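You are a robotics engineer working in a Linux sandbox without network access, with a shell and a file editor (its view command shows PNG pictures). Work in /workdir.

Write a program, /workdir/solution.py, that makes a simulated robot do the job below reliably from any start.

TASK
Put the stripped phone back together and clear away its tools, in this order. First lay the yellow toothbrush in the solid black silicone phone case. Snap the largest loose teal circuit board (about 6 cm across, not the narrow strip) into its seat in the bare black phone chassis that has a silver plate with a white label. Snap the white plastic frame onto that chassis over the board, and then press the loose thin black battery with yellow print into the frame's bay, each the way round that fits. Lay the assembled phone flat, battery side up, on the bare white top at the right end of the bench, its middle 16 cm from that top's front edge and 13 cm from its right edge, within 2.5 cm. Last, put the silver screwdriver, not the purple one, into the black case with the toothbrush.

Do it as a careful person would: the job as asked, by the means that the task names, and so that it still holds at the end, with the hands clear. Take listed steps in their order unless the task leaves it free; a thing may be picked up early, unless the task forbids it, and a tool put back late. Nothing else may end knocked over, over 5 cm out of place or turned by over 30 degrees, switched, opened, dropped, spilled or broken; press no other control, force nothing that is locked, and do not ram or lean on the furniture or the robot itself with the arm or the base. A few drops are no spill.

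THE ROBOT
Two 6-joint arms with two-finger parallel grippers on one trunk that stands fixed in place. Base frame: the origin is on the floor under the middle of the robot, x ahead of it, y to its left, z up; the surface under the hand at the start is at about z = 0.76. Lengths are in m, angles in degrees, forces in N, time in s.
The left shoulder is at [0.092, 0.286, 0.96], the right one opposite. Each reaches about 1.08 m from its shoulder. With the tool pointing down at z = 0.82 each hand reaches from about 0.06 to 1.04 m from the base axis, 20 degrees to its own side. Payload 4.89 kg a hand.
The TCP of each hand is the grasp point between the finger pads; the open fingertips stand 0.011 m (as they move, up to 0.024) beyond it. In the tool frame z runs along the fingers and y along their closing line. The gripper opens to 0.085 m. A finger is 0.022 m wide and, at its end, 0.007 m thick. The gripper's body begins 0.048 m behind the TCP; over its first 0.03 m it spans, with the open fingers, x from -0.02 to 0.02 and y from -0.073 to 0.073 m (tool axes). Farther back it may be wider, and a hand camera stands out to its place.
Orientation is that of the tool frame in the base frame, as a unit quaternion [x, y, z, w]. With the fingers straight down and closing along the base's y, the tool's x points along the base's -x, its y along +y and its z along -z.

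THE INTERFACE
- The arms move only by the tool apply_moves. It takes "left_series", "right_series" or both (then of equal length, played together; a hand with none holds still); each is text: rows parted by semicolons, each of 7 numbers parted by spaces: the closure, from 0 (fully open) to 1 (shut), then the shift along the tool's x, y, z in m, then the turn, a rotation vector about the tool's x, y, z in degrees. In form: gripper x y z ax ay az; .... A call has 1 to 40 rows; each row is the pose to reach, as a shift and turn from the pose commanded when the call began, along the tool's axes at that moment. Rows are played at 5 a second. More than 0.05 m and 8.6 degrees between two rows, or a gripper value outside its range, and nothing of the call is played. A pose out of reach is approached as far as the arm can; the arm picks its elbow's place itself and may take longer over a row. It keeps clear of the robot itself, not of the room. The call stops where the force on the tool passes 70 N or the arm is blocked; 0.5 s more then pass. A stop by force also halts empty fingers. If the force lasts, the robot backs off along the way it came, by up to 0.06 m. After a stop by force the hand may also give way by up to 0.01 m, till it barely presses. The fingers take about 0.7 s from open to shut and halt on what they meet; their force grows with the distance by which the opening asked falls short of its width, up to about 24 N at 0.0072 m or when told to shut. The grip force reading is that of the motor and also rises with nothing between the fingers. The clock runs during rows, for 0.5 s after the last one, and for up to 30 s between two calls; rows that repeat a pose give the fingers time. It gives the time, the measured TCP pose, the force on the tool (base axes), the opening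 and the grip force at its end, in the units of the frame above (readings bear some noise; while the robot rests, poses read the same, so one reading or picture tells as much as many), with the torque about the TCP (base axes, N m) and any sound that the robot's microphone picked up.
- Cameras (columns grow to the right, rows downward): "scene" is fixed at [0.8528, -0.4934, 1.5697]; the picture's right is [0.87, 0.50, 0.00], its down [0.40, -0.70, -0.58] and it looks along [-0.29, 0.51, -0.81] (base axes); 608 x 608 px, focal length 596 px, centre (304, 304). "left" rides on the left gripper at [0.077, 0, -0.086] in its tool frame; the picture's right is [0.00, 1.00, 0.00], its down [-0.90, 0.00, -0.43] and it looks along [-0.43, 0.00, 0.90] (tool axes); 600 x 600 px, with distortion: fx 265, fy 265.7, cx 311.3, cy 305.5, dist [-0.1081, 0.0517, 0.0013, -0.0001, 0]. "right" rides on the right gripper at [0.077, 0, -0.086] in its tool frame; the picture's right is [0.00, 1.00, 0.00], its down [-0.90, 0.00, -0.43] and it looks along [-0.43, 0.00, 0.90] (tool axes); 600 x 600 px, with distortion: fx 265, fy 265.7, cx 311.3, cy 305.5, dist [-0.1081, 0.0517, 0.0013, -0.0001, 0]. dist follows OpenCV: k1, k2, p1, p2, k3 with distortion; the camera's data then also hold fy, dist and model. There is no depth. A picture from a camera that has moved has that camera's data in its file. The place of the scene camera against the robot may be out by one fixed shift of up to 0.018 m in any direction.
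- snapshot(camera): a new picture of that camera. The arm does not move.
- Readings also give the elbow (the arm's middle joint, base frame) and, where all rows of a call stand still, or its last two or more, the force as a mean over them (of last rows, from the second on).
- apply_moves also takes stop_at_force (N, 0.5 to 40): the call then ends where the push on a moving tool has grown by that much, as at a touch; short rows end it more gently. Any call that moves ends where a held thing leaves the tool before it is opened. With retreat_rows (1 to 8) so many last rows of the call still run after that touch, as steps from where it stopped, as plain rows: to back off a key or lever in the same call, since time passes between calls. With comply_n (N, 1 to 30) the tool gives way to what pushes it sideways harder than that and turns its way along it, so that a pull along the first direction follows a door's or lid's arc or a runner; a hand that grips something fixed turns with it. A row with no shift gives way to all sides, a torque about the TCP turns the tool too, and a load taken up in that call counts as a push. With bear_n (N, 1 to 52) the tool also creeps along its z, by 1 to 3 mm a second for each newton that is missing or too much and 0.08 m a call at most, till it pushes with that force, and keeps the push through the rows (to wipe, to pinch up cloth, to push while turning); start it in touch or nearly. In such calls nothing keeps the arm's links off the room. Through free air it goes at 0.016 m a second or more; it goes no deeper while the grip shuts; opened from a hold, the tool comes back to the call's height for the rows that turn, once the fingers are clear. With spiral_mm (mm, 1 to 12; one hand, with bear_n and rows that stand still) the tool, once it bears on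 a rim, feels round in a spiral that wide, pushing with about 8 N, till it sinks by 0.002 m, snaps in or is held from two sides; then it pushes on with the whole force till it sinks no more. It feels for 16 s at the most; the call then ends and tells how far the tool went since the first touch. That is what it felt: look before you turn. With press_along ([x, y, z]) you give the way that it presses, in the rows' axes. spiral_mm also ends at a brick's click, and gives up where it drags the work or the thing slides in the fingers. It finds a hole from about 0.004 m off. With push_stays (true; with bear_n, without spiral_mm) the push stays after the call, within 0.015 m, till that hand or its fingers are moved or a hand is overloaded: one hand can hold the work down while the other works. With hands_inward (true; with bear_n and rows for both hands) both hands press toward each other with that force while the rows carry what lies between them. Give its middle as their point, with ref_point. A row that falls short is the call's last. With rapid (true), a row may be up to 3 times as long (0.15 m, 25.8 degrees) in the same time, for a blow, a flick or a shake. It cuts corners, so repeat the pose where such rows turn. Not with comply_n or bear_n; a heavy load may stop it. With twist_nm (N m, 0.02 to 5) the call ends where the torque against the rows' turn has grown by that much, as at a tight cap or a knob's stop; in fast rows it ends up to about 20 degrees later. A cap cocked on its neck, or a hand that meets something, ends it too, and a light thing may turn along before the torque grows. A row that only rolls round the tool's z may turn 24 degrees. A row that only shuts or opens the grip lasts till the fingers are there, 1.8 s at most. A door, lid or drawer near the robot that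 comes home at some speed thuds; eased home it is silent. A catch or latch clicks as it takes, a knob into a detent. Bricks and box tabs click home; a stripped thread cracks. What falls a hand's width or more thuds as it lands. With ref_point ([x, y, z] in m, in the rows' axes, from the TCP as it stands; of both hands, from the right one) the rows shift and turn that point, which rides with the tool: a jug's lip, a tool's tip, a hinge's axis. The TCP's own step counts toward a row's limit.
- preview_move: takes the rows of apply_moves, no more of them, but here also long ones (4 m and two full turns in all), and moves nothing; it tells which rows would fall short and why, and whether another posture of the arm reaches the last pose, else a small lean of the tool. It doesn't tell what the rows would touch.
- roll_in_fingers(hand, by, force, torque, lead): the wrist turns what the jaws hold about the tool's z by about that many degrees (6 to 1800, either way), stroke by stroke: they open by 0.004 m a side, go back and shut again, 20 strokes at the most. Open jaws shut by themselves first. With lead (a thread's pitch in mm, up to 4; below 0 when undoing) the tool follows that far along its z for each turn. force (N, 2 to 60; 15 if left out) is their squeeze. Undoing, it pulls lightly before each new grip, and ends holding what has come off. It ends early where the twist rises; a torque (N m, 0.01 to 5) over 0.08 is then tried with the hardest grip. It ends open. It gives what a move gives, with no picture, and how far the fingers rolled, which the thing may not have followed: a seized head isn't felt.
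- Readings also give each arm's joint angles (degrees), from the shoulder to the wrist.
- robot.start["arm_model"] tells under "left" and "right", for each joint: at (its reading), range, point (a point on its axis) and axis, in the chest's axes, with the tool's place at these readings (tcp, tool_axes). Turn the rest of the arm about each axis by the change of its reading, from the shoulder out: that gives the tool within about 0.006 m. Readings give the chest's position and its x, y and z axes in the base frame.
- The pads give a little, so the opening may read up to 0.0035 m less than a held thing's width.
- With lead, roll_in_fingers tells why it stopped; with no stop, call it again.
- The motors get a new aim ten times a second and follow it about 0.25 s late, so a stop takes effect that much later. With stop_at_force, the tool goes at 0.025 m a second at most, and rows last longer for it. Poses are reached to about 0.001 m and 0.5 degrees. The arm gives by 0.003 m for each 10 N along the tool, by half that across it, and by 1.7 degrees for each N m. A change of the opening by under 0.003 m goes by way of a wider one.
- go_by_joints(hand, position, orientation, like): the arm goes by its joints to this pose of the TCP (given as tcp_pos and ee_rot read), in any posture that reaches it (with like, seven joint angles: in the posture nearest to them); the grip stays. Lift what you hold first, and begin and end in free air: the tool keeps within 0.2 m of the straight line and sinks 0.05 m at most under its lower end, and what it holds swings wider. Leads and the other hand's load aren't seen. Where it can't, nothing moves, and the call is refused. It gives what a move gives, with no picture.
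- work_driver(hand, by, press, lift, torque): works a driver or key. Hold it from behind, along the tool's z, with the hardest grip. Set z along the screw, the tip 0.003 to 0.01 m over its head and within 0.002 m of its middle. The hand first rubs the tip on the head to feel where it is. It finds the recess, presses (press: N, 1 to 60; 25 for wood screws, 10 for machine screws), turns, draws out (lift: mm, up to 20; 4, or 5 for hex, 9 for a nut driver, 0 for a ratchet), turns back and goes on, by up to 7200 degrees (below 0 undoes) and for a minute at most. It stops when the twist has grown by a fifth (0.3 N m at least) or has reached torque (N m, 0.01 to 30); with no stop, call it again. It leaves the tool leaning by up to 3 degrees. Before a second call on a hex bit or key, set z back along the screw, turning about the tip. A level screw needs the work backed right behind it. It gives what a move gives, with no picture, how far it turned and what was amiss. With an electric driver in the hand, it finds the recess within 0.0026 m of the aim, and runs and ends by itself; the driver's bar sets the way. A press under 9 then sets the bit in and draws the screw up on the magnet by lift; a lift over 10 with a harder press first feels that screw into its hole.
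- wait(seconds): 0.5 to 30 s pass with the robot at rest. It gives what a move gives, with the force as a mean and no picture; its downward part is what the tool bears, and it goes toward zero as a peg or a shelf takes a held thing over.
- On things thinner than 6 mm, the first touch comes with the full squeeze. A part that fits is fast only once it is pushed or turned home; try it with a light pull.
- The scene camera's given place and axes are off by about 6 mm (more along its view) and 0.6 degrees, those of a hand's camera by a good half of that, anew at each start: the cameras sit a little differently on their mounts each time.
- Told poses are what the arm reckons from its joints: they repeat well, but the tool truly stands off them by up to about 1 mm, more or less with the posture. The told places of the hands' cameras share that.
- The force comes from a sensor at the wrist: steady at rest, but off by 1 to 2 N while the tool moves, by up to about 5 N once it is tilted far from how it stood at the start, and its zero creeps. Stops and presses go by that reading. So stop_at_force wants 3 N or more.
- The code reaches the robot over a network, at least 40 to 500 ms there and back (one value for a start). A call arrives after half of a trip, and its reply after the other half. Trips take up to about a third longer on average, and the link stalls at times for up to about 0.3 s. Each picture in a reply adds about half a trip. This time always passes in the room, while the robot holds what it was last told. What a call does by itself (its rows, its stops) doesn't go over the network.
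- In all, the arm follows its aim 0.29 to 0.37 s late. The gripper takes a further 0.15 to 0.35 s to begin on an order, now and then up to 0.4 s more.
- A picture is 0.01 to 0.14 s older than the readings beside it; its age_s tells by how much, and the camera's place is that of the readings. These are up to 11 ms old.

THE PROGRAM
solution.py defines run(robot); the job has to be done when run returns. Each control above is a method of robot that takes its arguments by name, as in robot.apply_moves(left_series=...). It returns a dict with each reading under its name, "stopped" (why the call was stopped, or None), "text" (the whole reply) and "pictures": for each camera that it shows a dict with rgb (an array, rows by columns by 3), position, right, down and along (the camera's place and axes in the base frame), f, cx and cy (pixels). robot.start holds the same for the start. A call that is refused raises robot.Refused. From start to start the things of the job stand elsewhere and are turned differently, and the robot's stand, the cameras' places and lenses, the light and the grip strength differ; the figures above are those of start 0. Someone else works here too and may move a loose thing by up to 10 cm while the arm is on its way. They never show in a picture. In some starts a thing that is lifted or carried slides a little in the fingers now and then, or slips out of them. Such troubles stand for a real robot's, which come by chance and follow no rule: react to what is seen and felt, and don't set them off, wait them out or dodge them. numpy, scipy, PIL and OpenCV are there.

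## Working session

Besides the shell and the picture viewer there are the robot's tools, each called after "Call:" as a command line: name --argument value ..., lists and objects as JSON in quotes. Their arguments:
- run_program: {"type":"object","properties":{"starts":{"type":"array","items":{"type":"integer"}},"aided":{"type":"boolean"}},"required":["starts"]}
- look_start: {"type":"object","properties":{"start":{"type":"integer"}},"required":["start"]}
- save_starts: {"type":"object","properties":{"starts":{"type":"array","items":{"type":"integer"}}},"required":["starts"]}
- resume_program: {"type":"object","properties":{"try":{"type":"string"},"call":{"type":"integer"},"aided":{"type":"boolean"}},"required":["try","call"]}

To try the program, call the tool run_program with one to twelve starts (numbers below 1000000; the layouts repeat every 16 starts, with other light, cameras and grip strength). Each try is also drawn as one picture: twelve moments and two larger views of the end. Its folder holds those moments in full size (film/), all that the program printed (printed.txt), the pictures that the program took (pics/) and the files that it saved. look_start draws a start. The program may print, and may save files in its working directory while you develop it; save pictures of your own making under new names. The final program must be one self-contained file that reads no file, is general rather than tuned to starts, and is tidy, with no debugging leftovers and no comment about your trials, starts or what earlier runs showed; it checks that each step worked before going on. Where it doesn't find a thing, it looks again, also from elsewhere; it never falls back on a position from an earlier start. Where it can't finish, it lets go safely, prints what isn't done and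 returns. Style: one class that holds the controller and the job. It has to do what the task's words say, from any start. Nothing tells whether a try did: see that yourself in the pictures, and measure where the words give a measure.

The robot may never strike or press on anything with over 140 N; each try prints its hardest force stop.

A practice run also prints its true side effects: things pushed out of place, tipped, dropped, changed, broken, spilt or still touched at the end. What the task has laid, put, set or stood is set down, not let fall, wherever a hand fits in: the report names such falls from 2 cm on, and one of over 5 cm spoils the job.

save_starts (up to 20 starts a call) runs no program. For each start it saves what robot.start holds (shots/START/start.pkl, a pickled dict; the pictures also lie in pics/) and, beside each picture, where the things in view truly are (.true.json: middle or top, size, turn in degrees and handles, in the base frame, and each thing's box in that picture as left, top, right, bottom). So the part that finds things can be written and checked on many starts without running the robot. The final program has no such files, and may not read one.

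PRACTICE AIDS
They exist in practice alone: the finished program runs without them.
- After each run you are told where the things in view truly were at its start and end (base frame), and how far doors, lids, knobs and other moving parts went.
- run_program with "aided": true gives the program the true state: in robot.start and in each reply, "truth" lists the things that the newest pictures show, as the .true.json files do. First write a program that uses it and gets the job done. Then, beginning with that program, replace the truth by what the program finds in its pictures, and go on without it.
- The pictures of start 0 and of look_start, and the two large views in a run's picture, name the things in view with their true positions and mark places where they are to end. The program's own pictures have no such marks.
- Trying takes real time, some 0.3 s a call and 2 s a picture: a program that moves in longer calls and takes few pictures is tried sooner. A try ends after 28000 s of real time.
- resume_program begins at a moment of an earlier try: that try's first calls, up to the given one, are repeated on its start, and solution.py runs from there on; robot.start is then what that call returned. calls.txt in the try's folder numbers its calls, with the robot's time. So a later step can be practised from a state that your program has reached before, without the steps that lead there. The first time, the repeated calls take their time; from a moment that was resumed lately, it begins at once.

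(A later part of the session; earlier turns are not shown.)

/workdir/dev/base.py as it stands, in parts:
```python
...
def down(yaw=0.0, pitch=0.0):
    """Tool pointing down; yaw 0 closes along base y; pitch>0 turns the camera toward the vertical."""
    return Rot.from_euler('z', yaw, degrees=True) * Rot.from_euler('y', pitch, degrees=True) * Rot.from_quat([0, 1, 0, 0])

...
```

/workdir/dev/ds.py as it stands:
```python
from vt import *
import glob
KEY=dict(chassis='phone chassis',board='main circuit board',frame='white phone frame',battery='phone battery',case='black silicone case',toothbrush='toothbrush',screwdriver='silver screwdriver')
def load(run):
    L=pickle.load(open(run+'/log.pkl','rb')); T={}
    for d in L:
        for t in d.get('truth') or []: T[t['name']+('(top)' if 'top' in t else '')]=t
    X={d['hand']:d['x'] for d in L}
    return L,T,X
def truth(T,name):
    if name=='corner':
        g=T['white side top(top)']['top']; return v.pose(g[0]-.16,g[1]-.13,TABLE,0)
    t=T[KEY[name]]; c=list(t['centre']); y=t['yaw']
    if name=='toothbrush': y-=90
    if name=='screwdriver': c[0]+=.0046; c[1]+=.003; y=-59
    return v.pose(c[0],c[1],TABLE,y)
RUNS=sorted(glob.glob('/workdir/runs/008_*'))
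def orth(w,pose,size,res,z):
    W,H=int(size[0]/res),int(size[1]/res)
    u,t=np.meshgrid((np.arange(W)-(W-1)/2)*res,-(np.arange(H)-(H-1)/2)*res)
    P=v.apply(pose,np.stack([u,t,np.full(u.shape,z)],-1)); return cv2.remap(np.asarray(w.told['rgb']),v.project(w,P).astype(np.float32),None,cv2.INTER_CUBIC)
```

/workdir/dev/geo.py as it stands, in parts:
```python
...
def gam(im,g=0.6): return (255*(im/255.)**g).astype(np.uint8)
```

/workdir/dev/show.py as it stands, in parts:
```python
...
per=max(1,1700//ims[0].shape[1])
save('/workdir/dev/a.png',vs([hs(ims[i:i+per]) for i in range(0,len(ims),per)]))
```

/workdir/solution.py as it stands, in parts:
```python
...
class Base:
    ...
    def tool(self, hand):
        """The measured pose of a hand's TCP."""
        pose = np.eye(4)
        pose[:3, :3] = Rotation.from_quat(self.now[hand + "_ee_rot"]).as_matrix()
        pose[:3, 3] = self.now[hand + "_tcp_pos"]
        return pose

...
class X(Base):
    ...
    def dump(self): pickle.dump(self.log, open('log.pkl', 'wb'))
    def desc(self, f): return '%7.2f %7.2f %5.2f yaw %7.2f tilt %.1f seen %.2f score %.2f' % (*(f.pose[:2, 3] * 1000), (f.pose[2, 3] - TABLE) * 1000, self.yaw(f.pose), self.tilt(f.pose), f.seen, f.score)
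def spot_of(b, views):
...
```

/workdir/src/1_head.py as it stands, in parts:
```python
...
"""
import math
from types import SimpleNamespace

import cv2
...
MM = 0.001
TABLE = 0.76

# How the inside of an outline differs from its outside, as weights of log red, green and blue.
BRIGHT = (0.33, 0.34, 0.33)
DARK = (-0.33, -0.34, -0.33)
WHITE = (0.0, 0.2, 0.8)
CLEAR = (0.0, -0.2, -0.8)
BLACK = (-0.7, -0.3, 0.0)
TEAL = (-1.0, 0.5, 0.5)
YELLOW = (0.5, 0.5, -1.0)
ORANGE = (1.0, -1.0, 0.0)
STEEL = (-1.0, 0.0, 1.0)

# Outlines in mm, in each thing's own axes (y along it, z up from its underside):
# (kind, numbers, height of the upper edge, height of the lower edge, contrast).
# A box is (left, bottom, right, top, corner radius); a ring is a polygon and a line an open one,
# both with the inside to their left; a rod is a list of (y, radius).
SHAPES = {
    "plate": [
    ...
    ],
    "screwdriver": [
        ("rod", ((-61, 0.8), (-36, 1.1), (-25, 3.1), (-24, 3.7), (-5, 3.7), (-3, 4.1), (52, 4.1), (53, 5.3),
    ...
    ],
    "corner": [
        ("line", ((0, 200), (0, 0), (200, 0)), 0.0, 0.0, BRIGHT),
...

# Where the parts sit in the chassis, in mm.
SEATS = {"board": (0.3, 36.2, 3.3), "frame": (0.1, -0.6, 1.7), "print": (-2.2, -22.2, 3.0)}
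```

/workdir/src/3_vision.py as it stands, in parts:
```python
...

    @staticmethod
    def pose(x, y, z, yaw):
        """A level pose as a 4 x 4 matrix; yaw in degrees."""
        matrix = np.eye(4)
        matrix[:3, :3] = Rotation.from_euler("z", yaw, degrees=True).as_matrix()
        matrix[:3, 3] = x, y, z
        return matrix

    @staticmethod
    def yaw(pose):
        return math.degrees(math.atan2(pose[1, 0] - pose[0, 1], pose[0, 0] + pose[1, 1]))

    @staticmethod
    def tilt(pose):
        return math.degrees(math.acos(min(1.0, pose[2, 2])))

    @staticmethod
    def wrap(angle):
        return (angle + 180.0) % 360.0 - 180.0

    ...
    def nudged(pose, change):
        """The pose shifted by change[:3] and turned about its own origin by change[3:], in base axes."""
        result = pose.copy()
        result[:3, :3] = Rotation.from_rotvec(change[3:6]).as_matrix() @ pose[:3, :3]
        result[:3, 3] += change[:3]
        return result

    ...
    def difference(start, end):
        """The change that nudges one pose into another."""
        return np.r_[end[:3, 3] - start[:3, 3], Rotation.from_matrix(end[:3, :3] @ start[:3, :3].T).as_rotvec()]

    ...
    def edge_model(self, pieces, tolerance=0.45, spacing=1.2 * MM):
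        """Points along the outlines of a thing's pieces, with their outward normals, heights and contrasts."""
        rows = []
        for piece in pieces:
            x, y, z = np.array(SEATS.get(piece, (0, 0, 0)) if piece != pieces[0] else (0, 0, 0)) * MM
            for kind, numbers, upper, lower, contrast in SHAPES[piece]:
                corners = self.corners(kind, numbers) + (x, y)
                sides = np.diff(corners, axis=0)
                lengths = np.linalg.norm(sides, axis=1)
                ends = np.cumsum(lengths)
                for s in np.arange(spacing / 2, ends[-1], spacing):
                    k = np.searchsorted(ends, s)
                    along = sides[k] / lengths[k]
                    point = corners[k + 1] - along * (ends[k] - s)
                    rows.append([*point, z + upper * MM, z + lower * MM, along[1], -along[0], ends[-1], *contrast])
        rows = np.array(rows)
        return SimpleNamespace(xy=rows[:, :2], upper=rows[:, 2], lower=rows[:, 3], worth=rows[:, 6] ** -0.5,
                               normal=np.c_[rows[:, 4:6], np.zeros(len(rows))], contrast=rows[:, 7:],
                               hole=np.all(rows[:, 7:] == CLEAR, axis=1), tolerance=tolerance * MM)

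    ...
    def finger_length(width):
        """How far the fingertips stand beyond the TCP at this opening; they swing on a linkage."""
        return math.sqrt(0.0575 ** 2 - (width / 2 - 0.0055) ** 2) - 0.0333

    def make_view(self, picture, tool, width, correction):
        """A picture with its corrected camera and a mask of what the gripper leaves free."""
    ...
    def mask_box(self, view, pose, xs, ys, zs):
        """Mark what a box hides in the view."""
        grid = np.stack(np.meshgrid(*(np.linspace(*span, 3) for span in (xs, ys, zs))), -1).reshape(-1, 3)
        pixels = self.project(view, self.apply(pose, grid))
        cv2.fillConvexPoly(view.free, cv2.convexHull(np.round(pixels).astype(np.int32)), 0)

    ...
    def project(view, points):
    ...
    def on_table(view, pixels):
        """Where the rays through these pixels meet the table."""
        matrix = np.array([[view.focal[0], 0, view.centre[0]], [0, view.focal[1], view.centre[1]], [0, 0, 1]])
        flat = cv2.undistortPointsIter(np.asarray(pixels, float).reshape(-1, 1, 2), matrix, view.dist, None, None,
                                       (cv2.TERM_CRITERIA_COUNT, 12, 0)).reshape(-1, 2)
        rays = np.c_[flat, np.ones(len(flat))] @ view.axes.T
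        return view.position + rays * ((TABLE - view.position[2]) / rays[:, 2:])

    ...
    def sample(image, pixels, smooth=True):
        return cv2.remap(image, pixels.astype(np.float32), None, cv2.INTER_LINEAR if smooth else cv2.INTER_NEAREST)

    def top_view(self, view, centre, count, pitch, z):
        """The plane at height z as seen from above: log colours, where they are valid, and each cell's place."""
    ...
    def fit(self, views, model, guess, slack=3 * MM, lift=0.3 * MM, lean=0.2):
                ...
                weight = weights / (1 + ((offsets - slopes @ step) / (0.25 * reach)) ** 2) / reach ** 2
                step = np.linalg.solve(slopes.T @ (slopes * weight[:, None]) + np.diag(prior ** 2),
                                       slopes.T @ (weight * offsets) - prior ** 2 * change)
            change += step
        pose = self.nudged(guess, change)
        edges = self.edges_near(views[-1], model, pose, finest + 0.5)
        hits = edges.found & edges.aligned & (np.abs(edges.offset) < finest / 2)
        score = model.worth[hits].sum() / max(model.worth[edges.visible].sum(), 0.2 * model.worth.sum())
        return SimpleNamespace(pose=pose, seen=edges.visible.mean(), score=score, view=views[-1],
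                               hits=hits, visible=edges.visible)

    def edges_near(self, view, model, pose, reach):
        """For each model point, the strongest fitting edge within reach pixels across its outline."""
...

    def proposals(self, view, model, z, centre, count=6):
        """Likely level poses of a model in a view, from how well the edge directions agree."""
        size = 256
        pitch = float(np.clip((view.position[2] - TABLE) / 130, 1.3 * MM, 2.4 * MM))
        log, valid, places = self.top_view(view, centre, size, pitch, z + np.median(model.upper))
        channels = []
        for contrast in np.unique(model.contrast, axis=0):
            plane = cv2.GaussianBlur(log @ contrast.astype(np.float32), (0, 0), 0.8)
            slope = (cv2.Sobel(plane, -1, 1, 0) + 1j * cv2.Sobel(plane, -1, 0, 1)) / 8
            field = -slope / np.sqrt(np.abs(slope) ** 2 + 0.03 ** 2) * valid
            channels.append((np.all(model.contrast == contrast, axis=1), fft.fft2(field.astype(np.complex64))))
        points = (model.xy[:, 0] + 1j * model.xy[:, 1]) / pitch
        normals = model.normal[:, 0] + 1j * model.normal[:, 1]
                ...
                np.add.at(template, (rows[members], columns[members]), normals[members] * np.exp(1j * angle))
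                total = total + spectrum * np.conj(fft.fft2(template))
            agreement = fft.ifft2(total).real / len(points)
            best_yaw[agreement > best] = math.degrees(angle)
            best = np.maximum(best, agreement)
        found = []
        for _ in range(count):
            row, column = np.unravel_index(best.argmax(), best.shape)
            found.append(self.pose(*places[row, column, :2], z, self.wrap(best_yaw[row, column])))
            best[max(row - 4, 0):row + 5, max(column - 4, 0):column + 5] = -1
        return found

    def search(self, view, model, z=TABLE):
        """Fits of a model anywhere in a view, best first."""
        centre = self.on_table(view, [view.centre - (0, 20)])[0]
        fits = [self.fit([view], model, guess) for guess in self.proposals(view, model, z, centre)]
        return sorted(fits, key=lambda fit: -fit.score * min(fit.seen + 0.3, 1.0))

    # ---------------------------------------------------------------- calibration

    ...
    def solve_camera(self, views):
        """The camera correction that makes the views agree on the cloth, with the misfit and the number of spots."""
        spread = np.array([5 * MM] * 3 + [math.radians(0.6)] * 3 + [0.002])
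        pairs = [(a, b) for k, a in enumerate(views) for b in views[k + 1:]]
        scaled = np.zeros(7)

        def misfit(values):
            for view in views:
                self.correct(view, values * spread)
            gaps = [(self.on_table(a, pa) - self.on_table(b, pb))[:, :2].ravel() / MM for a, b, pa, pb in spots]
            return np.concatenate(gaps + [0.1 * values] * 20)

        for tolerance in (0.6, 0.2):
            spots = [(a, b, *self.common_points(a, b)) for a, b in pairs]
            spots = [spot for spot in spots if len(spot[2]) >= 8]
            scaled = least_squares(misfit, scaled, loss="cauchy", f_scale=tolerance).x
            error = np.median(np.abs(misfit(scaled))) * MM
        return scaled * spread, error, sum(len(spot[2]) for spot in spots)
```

```bash
cd /workdir && python3 - <<'E'
p='/workdir/src/1_head.py'
s=open(p).read()
s=s[:s.index('# Where the parts sit')]
s=s.replace('''TABLE = 0.76
''','''TABLE = 0.76
OPEN = 0.085
DOWN = np.diag([-1.0, 1.0, -1.0, 1.0])
SHOULDERS = {"left": np.array([0.06, 0.42]), "right": np.array([0.06, -0.42])}
PARKING = {"left": (0.45, 0.45), "right": (0.42, -0.5)}
REACH = 0.91

# Heights of the TCP: over all that lies flat, for a look around, and over all that stands.
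LOW, MIDDLE, HIGH = TABLE + 0.052, TABLE + 0.15, TABLE + 0.25

# Places on the bench, from the front right corner of the white top.
GOAL = (0.16, 0.13)
HAND_OVER = (0.085, 0.19)
STATIONS = {"right": ((0.08, 0.37), (0.27, 0.30)), "left": ((0.10, 0.58), (0.29, 0.58), (0.29, 0.41), (0.10, 0.41))}
''')
a=s.index('    "screwdriver": ['); b=s.index('    "corner": [')
s=s[:a]+'''    "steel on cloth": [("rod", SCREWDRIVER, 4.8, 4.8, STEEL)],
    "steel on white": [("rod", SCREWDRIVER, 4.8, 4.8, DARK)],
    "steel on black": [("rod", SCREWDRIVER, 4.8, 4.8, BRIGHT)],
'''+s[b:]
s=s.replace('SHAPES = {','''SCREWDRIVER = ((-61, 0.8), (-36, 1.1), (-25, 3.1), (-24, 3.7), (-5, 3.7), (-3, 4.1), (52, 4.1), (53, 5.3), (58, 5.3),
               (61, 3.0))
SHAPES = {''')
s=s.replace('import math\n','import math\nfrom collections import namedtuple\n')
s+='''# Where the pieces sit in the chassis once they are snapped in, in mm.
SEATS = {"board": (0.3, 36.2, 3.3), "frame": (0.1, -0.6, 1.7), "battery": (-2.2, -22.2, 3.0)}

# How a thing is recognised: the ways it may look (each a list of shapes), how far its edges may stray (mm),
# the share of them that must be found, the hand that usually serves it, and that hand's place for a close
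# look (m beyond the thing's middle, height).
Thing = namedtuple("Thing", "looks tolerance least hand beyond height")
THINGS = {
    "toothbrush": Thing([["toothbrush"]], 0.8, 0.45, "right", 0.04, TABLE + 0.085),
    "case": Thing([["case"]], 0.7, 0.5, "right", 0.04, TABLE + 0.085),
    "screwdriver": Thing([["steel on cloth"], ["steel on white"], ["steel on black"]], 0.6, 0.4, "right", 0.045,
                         TABLE + 0.06),
    "board": Thing([["board"]], 0.45, 0.5, "left", 0.055, LOW),
    "frame": Thing([["frame"]], 0.45, 0.6, "left", 0.055, LOW),
    "battery": Thing([["cell", "print"]], 0.45, 0.5, "left", 0.055, LOW),
    "chassis": Thing([["tray", "plate", "board seat"]], 0.45, 0.55, "left", 0.055, LOW),
    "chassis with board": Thing([["tray", "plate", "board: board"]], 0.45, 0.55, "left", 0.055, LOW),
    "chassis with frame": Thing([["plate", "frame: frame"]], 0.45, 0.55, "left", 0.055, LOW),
    "phone": Thing([["frame: frame", "battery: print"]], 0.6, 0.5, "left", 0.015, TABLE + 0.075),
}

# Colours that the slim things must show along their axis: (from y, to y, weights, least, most).
PAINT = {
    "toothbrush": [(-55, 10, YELLOW, 0.6, 3.0), (58, 82, ORANGE, -0.4, 0.2)],
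    "screwdriver": [(2, 50, STEEL, -0.3, 0.25), (2, 50, PURPLE, -0.15, 0.2)],
}

# How a thing is held, in mm: its size, the place along it, the opening before, the opening asked (which sets
# the squeeze), the opening that then reads, and the fingertips' height over its underside.
Grip = namedtuple("Grip", "size along before asked held clearance")
GRIPS = {
    "toothbrush": Grip((15, 180, 15), -10, 32, 0, 9.0, 1.0),
    "screwdriver": Grip((11, 122, 11), 16, 22, 0, 6.5, 1.0),
    "board": Grip((58, 57, 3), 4, 62, 55, 56.7, 0.0),
    "frame": Grip((70, 138, 8), 0, 78, 64, 69.0, 3.0),
    "battery": Grip((50, 56, 5), 0, 56, 45, 49.0, 3.0),
    "phone": Grip((70, 138, 10), -3, 82, 60, 68.5, 1.5),
}

# The assembly: what each part goes onto, what that makes, how high it is lined up over the table (mm), and
# spots to press it home (mm, in the part's axes, with the height of its top there once it is home).
Mount = namedtuple("Mount", "base result hover spots")
MOUNTS = {
    "board": Mount("chassis", "chassis with board", 9.5, ((-4, 4, 5.6), (14, 9, 5.6), (-16, 4, 5.6))),
    "frame": Mount("chassis with board", "chassis with frame", 9.5, ((-14, 20, 8), (0, -59, 8), (18, 40, 8))),
    "battery": Mount("chassis with frame", "phone", 12.5, ((0, 0, 8), (0, 12, 8), (0, -12, 8))),
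}


'''
s=s.replace("STEEL = (","PURPLE = (0.5, -1.0, 0.5)\nSTEEL = (")
open(p,'w').write(s)
p='/workdir/src/3_vision.py'
s=open(p).read()
s=s.replace('''            x, y, z = np.array(SEATS.get(piece, (0, 0, 0)) if piece != pieces[0] else (0, 0, 0)) * MM
            for kind, numbers, upper, lower, contrast in SHAPES[piece]:''','''            seat, _, shape = piece.rpartition(": ")
            x, y, z = np.array(SEATS[seat] if seat else (0, 0, 0)) * MM
            for kind, numbers, upper, lower, contrast in SHAPES[shape]:''')
s=s.replace('''    @staticmethod
    def apply(pose, points):''','''    @staticmethod
    def fold(angle):
        """The same line's direction within a quarter turn of straight ahead."""
        return (angle + 90.0) % 180.0 - 90.0

    @staticmethod
    def direction(angle):
        return np.array([math.cos(math.radians(angle)), math.sin(math.radians(angle))])

    @staticmethod
    def apart(first, second):
        """The level distance between two poses."""
        return float(np.linalg.norm(first[:2, 3] - second[:2, 3]))

    def level(self, pose, z=TABLE):
        return self.pose(pose[0, 3], pose[1, 3], z, self.yaw(pose))

    @staticmethod
    def apply(pose, points):''')
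s=s.replace('''score=score, view=views[-1],
''','''score=score, view=views[-1], model=model,
''')
a=s.index('    def search(self, view'); b=s.index('    # ---------------------------------------------------------------- calibration')
s=s[:a]+s[b:]
s=s.replace('''    def proposals(self, view, model, z, centre, count=6):
        """Likely level poses of a model in a view, from how well the edge directions agree."""
        size = 256
''','''    def proposals(self, view, model, count=6):
        """Likely poses of a model that lies on the table, from how well the edge directions agree."""
        size, centre = 256, self.on_table(view, [view.centre - (0, 20)])[0]
''').replace("size, pitch, z + np.median(model.upper))","size, pitch, TABLE + np.median(model.upper))").replace("self.pose(*places[row, column, :2], z, self.wrap","self.pose(*places[row, column, :2], TABLE, self.wrap")
open(p,'w').write(s)
E
cat > src/2_init.py <<'E'
class PhoneJob:
    """The controller of both hands and the job that they do."""

    def __init__(self, robot):
        self.robot, self.now = robot, robot.start
        self.aim = {hand: self.tool(hand) for hand in SHOULDERS}
        self.closure = dict.fromkeys(SHOULDERS, 0.0)
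        self.correction = {hand: np.zeros(7) for hand in SHOULDERS}
        self.models = {name: [self.edge_model(look, thing.tolerance) for look in thing.looks]
                       for name, thing in THINGS.items()}
        self.hand = None
        self.calibrated = set()
        self.cloth = self.corner = None
        self.surveys = {}
        self.known = {}
        self.load = None
        self.snaps = 0

E
cat > src/4_motion.py <<'E'
    # ---------------------------------------------------------------- moving and feeling

    def tool(self, hand=None):
        """The measured pose of a hand's TCP."""
        hand = hand or self.hand
        pose = np.eye(4)
        pose[:3, :3] = Rotation.from_quat(self.now[hand + "_ee_rot"]).as_matrix()
        pose[:3, 3] = self.now[hand + "_tcp_pos"]
        return pose

    def heading(self):
        """The yaw of the hand: 0 when it closes along the base's y with its camera toward the robot."""
        return self.yaw(self.aim[self.hand] @ DOWN)

    def opening(self):
        return self.now[self.hand + "_grip_width"]

    def tip_height(self):
        """How high the fingertips are over the table."""
        return self.tool()[2, 3] - self.finger_length(self.opening()) - TABLE

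    @staticmethod
    def reaches(hand, place):
        return np.linalg.norm(np.asarray(place)[:2] - SHOULDERS[hand]) <= REACH

    def listen(self, reply):
        """Count the snaps that a reply tells of."""
        self.snaps += any(line.startswith("heard") and "snap" in line for line in reply["text"].splitlines())
        return reply

    def play(self, shifts, turns=None, **options):
        """Play rows of shifts and turns, given in base axes from the commanded pose, and keep track of that pose."""
        hand, aim = self.hand, self.aim[self.hand]
        turns = np.zeros_like(shifts) if turns is None else turns
        rows = np.c_[np.full(len(shifts), self.closure[hand]), shifts @ aim[:3, :3], turns @ aim[:3, :3]]
        series = "; ".join(" ".join(f"{value:.5f}" for value in row) for row in rows)
        self.now = self.listen(self.robot.apply_moves(**{hand + "_series": series}, **options))
        aim = self.nudged(aim, np.r_[shifts[-1], np.radians(turns[-1])])
        gap = self.difference(aim, self.tool())
        astray = self.now["stopped"] or np.linalg.norm(gap[:3]) > 1.6 * MM or np.linalg.norm(gap[3:]) > 0.02
        self.aim[hand] = self.nudged(aim, gap * (1.0 if astray else 0.25))
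        return self.now["stopped"]

    def move(self, position, heading=None, pace=0.028, **options):
        """Go to a position along a straight line, pointing down, starting and ending gently; tells why it stopped."""
        heading = self.heading() if heading is None else heading
        for _ in range(6):
            start = self.aim[self.hand]
            shift, swing = np.asarray(position) - start[:3, 3], heading - self.heading()
            share = min(1.0, 140.0 / max(abs(swing), 1e-6), 36 * pace / max(np.linalg.norm(shift), 1e-6))
            turn = np.degrees(self.difference(start, self.pose(0, 0, 0, heading - swing * (1 - share)) @ DOWN)[3:])
            count = max(2, math.ceil(share * np.linalg.norm(shift) / pace), math.ceil(np.linalg.norm(turn) / 5.2))
            ease = (1 - np.cos(np.pi * np.minimum(np.arange(1, count + 2) / count, 1)))[:, None] / 2
            stopped = self.play(ease * share * shift, ease * turn, **options)
            if stopped or share == 1.0:
                return stopped
        return None

    def travel(self, place, height, heading=0.0):
        """Take the empty hand as near to a place as it reaches at this height, leaving the table straight up."""
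        if self.tool()[2, 3] < LOW - 5 * MM:
            self.rise(LOW - self.tool()[2, 3])
        shoulder = SHOULDERS[self.hand]
        offset = np.asarray(place)[:2] - shoulder
        reach = REACH - 0.8 * (height - TABLE) ** 2
        self.move(np.r_[shoulder + offset * min(1.0, reach / np.linalg.norm(offset)), height], heading)

    def set_opening(self, width):
        closure = float(np.clip(1 - width / OPEN, 0, 1))
        if closure != self.closure[self.hand]:
            self.closure[self.hand] = closure
            self.play(np.zeros((2, 3)))

    def rise(self, height, pace=0.008):
        """Move straight up (or down) by this much; tells why it stopped."""
        count = max(2, math.ceil(abs(height) / pace))
        return self.play(np.outer(np.minimum(np.arange(1, count + 2) / count, 1), (0, 0, height)))

    def touch_down(self, depth, force=3.0):
        """Sink slowly until something pushes back; tells why it stopped."""
        count = min(40, math.ceil(depth / (0.6 * MM)))
        return self.play(np.outer(np.arange(1, count + 1) / count, (0, 0, -depth)), stop_at_force=force)

    def park(self):
        """Take the hand up and out of the way."""
        if self.tool()[2, 3] < HIGH - 0.02:
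            self.travel(self.tool()[:2, 3], HIGH, self.heading())
        self.travel(PARKING[self.hand], HIGH)

    def use(self, hand):
        """Make this the working hand: the other one makes room, and a new one gets its camera calibrated."""
        if self.hand != hand:
            self.park()
            self.hand = hand
        if hand not in self.calibrated:
            self.calibrate()

    def look(self):
        """A new view from the hand's camera."""
        picture = self.listen(self.robot.snapshot(camera=self.hand))["pictures"][self.hand]
        return self.make_view(picture, self.tool(), self.opening(), self.correction[self.hand])

    def look_from(self, place, height, heading=0.0):
        self.travel(place, height, heading)
        self.set_opening(OPEN)
        return self.look()

E
cat > src/5_find.py <<'E'
    # ---------------------------------------------------------------- looking around

    def cloth_spot(self, views):
        """The middle of the warm-coloured cloth, as far as both hands reach it with ease."""
        total = count = 0
        for view in views:
            log, valid, places = self.top_view(view, (0.62, 0.0), 160, 4 * MM, TABLE)
            total, count = total + np.clip(log[..., 0] - log[..., 2], -0.5, 0.6) * valid, count + valid
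        warmth = cv2.blur(total / np.maximum(count, 1), (36, 36))
        for shoulder in SHOULDERS.values():
            warmth[np.linalg.norm(places[..., :2] - shoulder, axis=2) > REACH - 0.11] = -1
        return places[np.unravel_index(warmth.argmax(), warmth.shape)][:2]

    def calibrate(self):
        """Find how the hand's camera really sits, from views of the cloth with the wrist turned and shifted."""
        results = []
        for shift in ((0, 0), (0, 0.06), (0.04, 0.03)):
            self.travel(self.cloth + shift, MIDDLE)
            views = [self.look_from(self.cloth + shift + beyond * self.direction(heading), TABLE + 0.065, heading)
                     for beyond, heading in ((0.035, -70), (0.06, 0), (0.01, 0), (0.035, 70))]
            results.append(self.solve_camera(views))
            if results[-1][1] < 0.25 * MM:
                break
        self.correction[self.hand] = min(results, key=lambda result: result[1])[0]
        self.calibrated.add(self.hand)

    def find_corner(self, view):
        """The fit of the white top's front right corner in a view, or None."""
        log, valid, places = self.top_view(view, view.position, 300, 2.5 * MM, TABLE)
        brightness = log.mean(2)
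        white = valid & (np.ptp(log, axis=2) < 0.22) & (brightness > np.percentile(brightness[valid], 97) - 0.4)
        white = cv2.morphologyEx(white.astype(np.uint8), cv2.MORPH_OPEN, np.ones((13, 13), np.uint8))
        count, labels, stats, _ = cv2.connectedComponentsWithStats(white)
        if count < 2:
            return None
        cells = places[labels == 1 + stats[1:, cv2.CC_STAT_AREA].argmax()]
        guess = self.pose(*cells[(cells[:, 0] + cells[:, 1]).argmin()], 0)
        fit = self.fit([view], self.edge_model(["corner"], 1.0, 3 * MM), guess, slack=12 * MM)
        return fit if fit.score > 0.7 and fit.seen > 0.7 else None

    def get_bearings(self):
        """Make room, calibrate the right camera and find the white top, from whose corner the bench is measured."""
        self.hand = "left"
        self.park()
        self.hand = "right"
        self.cloth = self.cloth_spot([self.look_from((0.62, -0.02), HIGH)])
        self.use("right")
        self.travel(self.cloth, HIGH)
        for place in ((0.62, -0.3), (0.7, -0.4), (0.54, -0.2), (0.78, -0.3), (0.6, -0.52)):
            fit = self.find_corner(self.look_from(place, HIGH))
            if fit:
                self.corner = self.level(fit.pose)
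                self.travel(self.cloth, HIGH)
                return
        raise RuntimeError("the white top was not found")

    def bench(self, place):
        """A place on the bench in the base frame."""
        return self.apply(self.corner, (*place, 0))[:2]

    def survey(self, hand, sweep):
        """Views of a hand's part of the bench; each further sweep takes new ones from other places."""
        if sweep or hand not in self.surveys:
            self.use(hand)
            shift, heading = (((0, 0), 0), ((0.06, 0.07), 25), ((-0.06, 0.04), -25))[sweep]
            self.surveys[hand] = [self.look_from(self.bench(np.add(station, shift)), MIDDLE, heading)
                                  for station in STATIONS[hand]]
        return self.surveys[hand]

    def in_work_area(self, pose):
        """Whether a hand gets there, leaving alone the back of the white top, where tall things stand."""
        back, left, _ = self.apply(np.linalg.inv(self.corner), pose[:3, 3])
        return (back < 0.22 or left > 0.22) and left > 0 and any(self.reaches(hand, pose[:2, 3]) for hand in SHOULDERS)

    def has_paint(self, name, fit):
        """Whether a fit shows the thing's own colours."""
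        for start, end, weights, least, most in PAINT.get(name, ()):
            points = np.linspace((0, start, 8), (0, end, 8), 25) * MM
            pixels = self.project(fit.view, self.apply(fit.pose, points))[None]
            free = self.sample(fit.view.free, pixels, False)[0] > 0
            values = np.log(self.sample(fit.view.rgb, pixels)[0][free] + 12.0) @ weights
            if not free.any() or not least < np.median(values) < most:
                return False
        return True

    def settle(self, view, model, guess):
        """The better of two fits: lying as guessed, or tilted on top of something."""
        flat = self.fit([view], model, guess, slack=4 * MM)
        propped = self.fit([view], model, flat.pose, lift=4 * MM, lean=4.0)
        return propped if propped.score > flat.score + 0.08 and propped.pose[2, 3] > TABLE - 2 * MM else flat

    def sightings(self, name, views, near=None):
        """Where the views show a thing, best first: anywhere, or in all its looks near a known pose."""
        fits = []
        for view in views:
            for model in self.models[name][:1 if near is None else None]:
                guesses = self.proposals(view, model)
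                if near is not None:
                    guesses = [near] + [guess for guess in guesses if self.apart(guess, near) < 0.16]
                fits += [self.settle(view, model, guess) for guess in guesses]
        found = []
        for fit in sorted(fits, key=lambda fit: -fit.score * min(fit.seen + 0.3, 1.0)):
            fresh = all(self.apart(fit.pose, other.pose) > 0.03 for other in found)
            if fresh and fit.score > 0.85 * THINGS[name].least and fit.seen > 0.35 and self.has_paint(name, fit):
                found.append(fit)
        return [fit for fit in found if self.in_work_area(fit.pose)]

    def hand_for(self, name, pose):
        """The hand that serves a thing where it lies."""
        hands = [THINGS[name].hand, *SHOULDERS]
        return next((hand for hand in hands if self.reaches(hand, pose[:2, 3])), hands[0])

    def inspect(self, name, lead, hand=None):
        """Look closely where a thing should be, following it if it is near; its fit, or None."""
        thing = THINGS[name]
        for _ in range(3):
            self.use(hand if hand and self.reaches(hand, lead[:2, 3]) else self.hand_for(name, lead))
            heading = self.fold(self.yaw(lead) + 90)
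            view = self.look_from(lead[:2, 3] + thing.beyond * self.direction(heading), thing.height, heading)
            fit = next(iter(self.sightings(name, [view], lead)), None)
            if fit is None:
                return None
            if self.apart(fit.pose, lead) < 0.015 and abs(self.fold(self.yaw(fit.pose) - self.yaw(lead))) < 15:
                return fit if fit.score > thing.least else None
            lead = fit.pose
        return None

    def leads(self, name):
        """Poses worth a close look for a thing, likeliest first; when they run out, it looks around anew."""
        own = THINGS[name].hand
        for sweep in range(3):
            for hand in [own] + [other for other in SHOULDERS if other != own and sweep]:
                if name in self.known and not sweep:
                    poses = [self.known[name]]
                else:
                    poses = [fit.pose for fit in self.sightings(name, self.survey(hand, sweep))[:2]]
                for pose in poses:
                    yield pose
                    if pose is poses[0]:
                        view = self.look_from(pose[:2, 3], MIDDLE)
                        yield from [fit.pose for fit in self.sightings(name, [view], pose)[:2]]

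    def locate(self, name, hand=None):
        """A close fit of a thing as it lies now; the hand that took the view is then the working one."""
        for lead in self.leads(name):
            fit = self.inspect(name, lead, hand)
            if fit:
                self.known[name] = fit.pose
                return fit
        raise RuntimeError(f"the {name} was not found")

E
cat > src/6_job.py <<'E'
    # ---------------------------------------------------------------- gripping and carrying

    def carried(self):
        """The pose of the held thing."""
        return self.tool() @ self.load.hold

    def pick(self, name, fit, heading):
        """Grip a thing across its width and lift it; tells whether the hand has it."""
        grip = GRIPS[name]
        spot = self.apply(fit.pose, (0, grip.along * MM, 0))
        underside = max(spot[2] - TABLE, 0.0) if spot[2] - TABLE > 2 * MM else 0.0
        self.travel(spot, LOW, heading)
        self.set_opening(grip.before * MM)
        above = TABLE + self.finger_length(grip.before * MM) + underside + 7 * MM
        self.move(np.r_[spot[:2], above], heading, pace=0.008, stop_at_force=6.0)
        touched = self.touch_down(underside + 12 * MM)
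        if not touched or self.tip_height() > underside + 3.5 * MM:
            return False
        clearance = max(grip.clearance * MM, underside - self.tip_height() + min(grip.clearance, 1.0) * MM)
        if clearance > 0.5 * MM:
            self.rise(clearance)
        self.set_opening(grip.asked * MM)
        hold = np.linalg.inv(self.tool()) @ fit.pose
        self.load = SimpleNamespace(name=name, hold=hold, origin=fit.pose, model=fit.model)
        if abs(self.opening() - grip.held * MM) > 4 * MM:
            self.release()
            return False
        return self.check_load(self.rise(0.02, pace=0.005)) is not None

    def check_load(self, stopped):
        """After a move, see how the held thing sits; the view with that thing masked, or None if it is gone."""
        load, grip = self.load, GRIPS[self.load.name]
        if stopped or self.opening() < (grip.held + grip.asked) / 2 * MM - 0.5 * MM:
            self.abandon(stopped)
            return None
        view = self.look()
        fits = [self.fit([view], model, self.carried(), slack=slack, lift=lift, lean=lean)
                for model in self.models[load.name] for slack, lift, lean in ((2.5 * MM, 0.5 * MM, 0.5), (8 * MM, 3 * MM, 5))]
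        fit = max(fits, key=lambda fit: fit.score - 0.1 * (fit in fits[1::2]))
        if fit.score > 0.85 * THINGS[load.name].least:
            load.hold = np.linalg.inv(self.tool()) @ fit.pose
        elif grip.asked:
            self.abandon(None)
            return None
        width, length, height = np.array(grip.size) * MM
        self.mask_box(view, self.carried(), (-width / 2, width / 2), (-length / 2, length / 2), (0, height))
        return view

    def tool_for(self, pose):
        """The position and heading of the upright hand that bring the held thing to a level pose."""
        hold = DOWN @ self.load.hold
        heading = self.wrap(self.yaw(pose) - self.yaw(hold))
        return pose[:3, 3] - self.apply(self.pose(0, 0, 0, heading), hold[:3, 3]), heading

    def carry(self, pose, height, **options):
        """Take the held thing to a pose with its underside this high over the table; tells why it stopped."""
        return self.move(*self.tool_for(self.level(pose, TABLE + height)), pace=0.016, **options)

    def release(self):
        """Open the fingers a little and draw them up."""
        self.known[self.load.name] = self.level(self.carried(), max(self.carried()[2, 3], TABLE))
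        before, self.load = GRIPS[self.load.name].before, None
        self.set_opening(max(before * MM, self.opening() + 4 * MM))
        self.rise(0.028)

    def set_down(self):
        """Lower the held thing until it rests, and let go."""
        self.touch_down(self.carried()[2, 3] - TABLE + 8 * MM)
        self.release()

    def abandon(self, stopped):
        """Give up a grip: note where a lost thing fell, or put back one that may still be held."""
        name, grip = self.load.name, GRIPS[self.load.name]
        gone = "left the tool" in (stopped or "") or self.opening() < (grip.held + grip.asked) / 2 * MM - 0.5 * MM
        if gone:
            self.known[name], self.load = self.level(self.carried()), None
        else:
            self.carry(self.load.origin, max(self.carried()[2, 3] - TABLE, 0.02))
            self.set_down()
        print(f"The {name} was {'lost' if gone else 'put back'}.")

    def follow(self, name, fit, view):
        """Refit a thing that the load is going to with a further view; None if it is no longer to be seen."""
        again = self.fit([view], fit.model, fit.pose)
        if again.score > 0.85 * THINGS[name].least and self.apart(again.pose, fit.pose) < 2 * MM:
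            both = self.fit([fit.view, view], fit.model, fit.pose)
            both.view = fit.view
            return both
        return next((other for other in self.sightings(name, [view], fit.pose) if other.score > THINGS[name].least), None)

    # ---------------------------------------------------------------- the assembly

    @staticmethod
    def seat(name, base):
        """The pose of a part in its seat."""
        seat = np.eye(4)
        seat[:3, 3] = np.array(SEATS[name]) * MM
        return base.pose @ seat

    def line_up(self, name, base):
        """Bring the held part just over its seat; the fit of the seat's base, or None if the part is out of the hand."""
        mount, height = MOUNTS[name], 0.02
        for _ in range(6):
            planned = self.tool_for(self.seat(name, base))
            view = self.check_load(self.carry(self.seat(name, base), height))
            if view is None:
                return None
            base = self.follow(mount.base, base, view)
            if base is None or self.tilt(self.carried()) > 6:
                break
            position, heading = self.tool_for(self.seat(name, base))
            change = np.linalg.norm(position[:2] - planned[0][:2]) + abs(heading - planned[1]) * MM
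            sag = math.sin(math.radians(max(self.tilt(self.carried()) - 1.5, 0))) * GRIPS[name].size[1] / 2
            if height < 0.02 and change < 1.2 * MM:
                if change < 0.4 * MM or not self.carry(self.seat(name, base), height):
                    return base
                break
            if change > 8 * MM and height < 0.02:
                self.rise(0.02 - height)
            height = min((mount.hover + sag) * MM, 0.019) if change < 8 * MM else 0.02
        self.abandon(self.now["stopped"])
        return None

    def press(self, spot, heading):
        """Press on a spot with the closed fingertips."""
        self.travel(spot, LOW, heading)
        self.set_opening(0.0)
        self.move(spot + (0, 0, self.finger_length(0.0) + 8 * MM), heading, pace=0.008, stop_at_force=6.0)
        if self.touch_down(12 * MM):
            self.play(np.outer((0.3, 0.6, 1, 1, 1), (0, 0, -4 * MM)))
        self.rise(0.024)

    def snap_in(self, name):
        """Put a part in its seat and press it home, until it has snapped and is seen to sit there."""
        mount, snaps = MOUNTS[name], self.snaps
        for _ in range(6):
            base = self.locate(mount.base, "left")
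            part = self.locate(name, "left")
            grips = [self.wrap(self.yaw(part.pose) + turn) for turn in (90, -90)]
            swing = self.wrap(self.yaw(base.pose) - self.yaw(part.pose))
            heading = min(grips, key=lambda grip: max(abs(grip), abs(self.wrap(grip + swing))))
            if not self.pick(name, part, heading):
                continue
            base = self.line_up(name, base)
            if base is None:
                continue
            self.known[mount.base] = base.pose
            self.touch_down(mount.hover * MM + 4 * MM)
            self.release()
            for x, y, top in mount.spots:
                if self.snaps > snaps:
                    break
                spot = self.apply(self.seat(name, base), (x * MM, y * MM, 0))
                self.press(np.r_[spot[:2], TABLE + top * MM], self.fold(self.yaw(base.pose) + 90))
            if self.snaps > snaps:
                self.known[mount.result] = base.pose
                self.locate(mount.result, "left")
                return
        raise RuntimeError(f"the {name} did not snap in")

    # ---------------------------------------------------------------- laying things down

    def lies_in_case(self, name, pose, case):
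        """Whether a tool is inside the rim; of the toothbrush, which is longer than the case, the handle's end is not."""
        ends = (-20, 87) if name == "toothbrush" else (-60, 60)
        points = self.apply(np.linalg.inv(case.pose) @ pose, np.outer(ends, (0, MM, 0)))
        return bool(np.all(np.abs(points[:, :2]) < np.array((34, 76)) * MM))

    def place_in_case(self, name, case):
        """The pose for the held tool: along the case, each tool in its own half, the brush's head on the floor."""
        heading = self.fold(self.yaw(case.pose) + 90)
        yaw = heading + self.fold(self.yaw(DOWN @ self.load.hold) - 90) * 0 + 90 * np.sign(self.yaw(DOWN @ self.load.hold))
        head = np.sign(math.cos(math.radians(yaw - self.yaw(case.pose))))
        x, y = (-15, -20 * head) if name == "toothbrush" else (14, 3 * head)
        return self.pose(*self.apply(case.pose, (x * MM, y * MM, 0)), yaw)

    def hand_over(self):
        """Leave the held thing on the white top, where the other hand reaches it."""
        place = self.pose(*self.bench(HAND_OVER), TABLE, 90 * np.sign(self.yaw(DOWN @ self.load.hold)))
        self.lay(place)

    def lay(self, pose):
        """Take the held thing along the bare front of the bench to a pose and set it down."""
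        start = self.carried()[:2, 3]
        turn_off = self.bench(HAND_OVER)
        route = [pose[:2, 3]]
        if start[1] > turn_off[1] + 0.05:
            route = [(turn_off[0], start[1]), turn_off] + route
        size = np.array(GRIPS[self.load.name].size[:2]) + 20
        case = (tuple(self.known["case"][:2, 3] / MM), (90, 230), self.yaw(self.known["case"]))
        steps = np.vstack([np.linspace(a, b, 12) for a, b in zip([start] + route, route)])
        crosses = any(cv2.rotatedRectangleIntersection((tuple(step / MM), tuple(size), self.yaw(pose)), case)[0]
                      for step in steps)
        height = 0.038 if crosses else 0.02
        stopped = self.rise(height - 0.02) if crosses else None
        for place in route:
            stopped = stopped or self.carry(self.pose(*place, TABLE, self.yaw(pose)), height)
        if self.check_load(stopped) is None:
            return
        stopped = self.carry(pose, 8 * MM, stop_at_force=6.0)
        if "left the tool" in (stopped or ""):
            self.abandon(stopped)
        else:
            self.set_down()

    def stow(self, name):
        """Lay a tool in the case, until it is seen to lie there."""
        for _ in range(7):
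            case = self.locate("case")
            hand = self.hand
            tool = self.locate(name, hand)
            if self.lies_in_case(name, tool.pose, case):
                return
            if not self.pick(name, tool, self.fold(self.yaw(tool.pose) + 90)):
                continue
            if self.hand != hand:
                self.hand_over()
                continue
            stopped = self.rise(0.006)
            for _ in range(3):
                planned = self.place_in_case(name, case)
                view = self.check_load(stopped or self.carry(planned, 0.026))
                case = view and self.follow("case", case, view)
                if not case or self.apart(planned, self.place_in_case(name, case)) < 0.01:
                    break
            if not self.load:
                continue
            stopped = not case or self.carry(self.place_in_case(name, case), 0.024)
            if stopped:
                self.abandon(self.now["stopped"])
            else:
                self.set_down()
        raise RuntimeError(f"the {name} is not in the case")

    def deliver_phone(self):
        """Lay the phone at its place on the white top, until it is seen to lie there."""
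        goal = self.bench(GOAL)
        hand = "left" if self.reaches("left", goal) else "right"
        for _ in range(7):
            phone = self.locate("phone", hand)
            if np.linalg.norm(phone.pose[:2, 3] - goal) < 0.01 and self.tilt(phone.pose) < 3:
                return
            if not self.pick("phone", phone, self.fold(self.yaw(phone.pose) + 90)):
                continue
            if self.hand == hand:
                self.lay(self.pose(*goal, TABLE, 90 * np.sign(self.yaw(DOWN @ self.load.hold))))
            else:
                self.hand_over()
        raise RuntimeError("the phone is not at its place")

    # ---------------------------------------------------------------- the job

    def do(self):
        steps = [("find the bench", self.get_bearings),
                 ("lay the toothbrush in the case", lambda: self.stow("toothbrush")),
                 ("snap the board into the chassis", lambda: self.snap_in("board")),
                 ("snap the frame onto the chassis", lambda: self.snap_in("frame")),
                 ("press the battery into its bay", lambda: self.snap_in("battery")),
                 ("lay the phone on the white top", self.deliver_phone),
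                 ("put the screwdriver in the case", lambda: self.stow("screwdriver"))]
        try:
            while steps:
                steps[0][1]()
                print("Done:", steps.pop(0)[0])
        except (RuntimeError, self.robot.Refused) as trouble:
            print(f"Stopped, because {trouble}. Not done: " + "; ".join(words for words, _ in steps))
            if self.load:
                self.set_down()
        self.park()


def run(robot):
    PhoneJob(robot).do()
E
cat > dev/logger.py <<'E'


import functools, pickle, traceback
_print = print
print = functools.partial(print, file=open("dev.txt", "w"), flush=True)
class X(PhoneJob):
    log = []
    def desc(self, f): return 'None' if f is None else '%7.2f %7.2f %5.2f yaw %7.2f tilt %.1f seen %.2f score %.2f' % (*(f.pose[:2, 3] * 1000), (f.pose[2, 3] - TABLE) * 1000, self.yaw(f.pose), self.tilt(f.pose), f.seen, f.score)
    def play(self, shifts, turns=None, **o):
        h = self.hand
        a = self.nudged(self.aim[h], np.r_[shifts[-1], np.radians(turns[-1]) if turns is not None else np.zeros(3)])
        r = super().play(shifts, turns, **o); X.calls += 1
        n = self.now; g = self.difference(a, self.tool())
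        extra = [l for l in n['text'].split('\n') if not any(l.startswith(k) for k in ('time', 'left_', 'right_', 'chest', 'left joints', 'right joints', 'truth'))]
        print('   c%d %.0f' % (X.calls, n['time']), h[0], '%.1f %.1f tip %.1f' % (*(self.tool()[:2, 3] * 1000), self.tip_height() * 1000), 'yaw %.1f' % self.heading(), 'gap %.1f %.1f %.1f %.1f' % (*(g[:3] * 1000), np.degrees(g[5])), 'w %.1f' % (self.opening() * 1000), 'Fz', n[h + '_ft_force'][2], 'g', n[h + '_finger_force'], *(o.values()), *[e[:11] + e[-60:] if e.startswith("stopped") and 'force on the tool changed' not in e else 'TOUCH' if e.startswith('stopped') else e[:200] for e in extra])
        return r
    calls = 0
    def listen(self, reply):
        self.reply = reply
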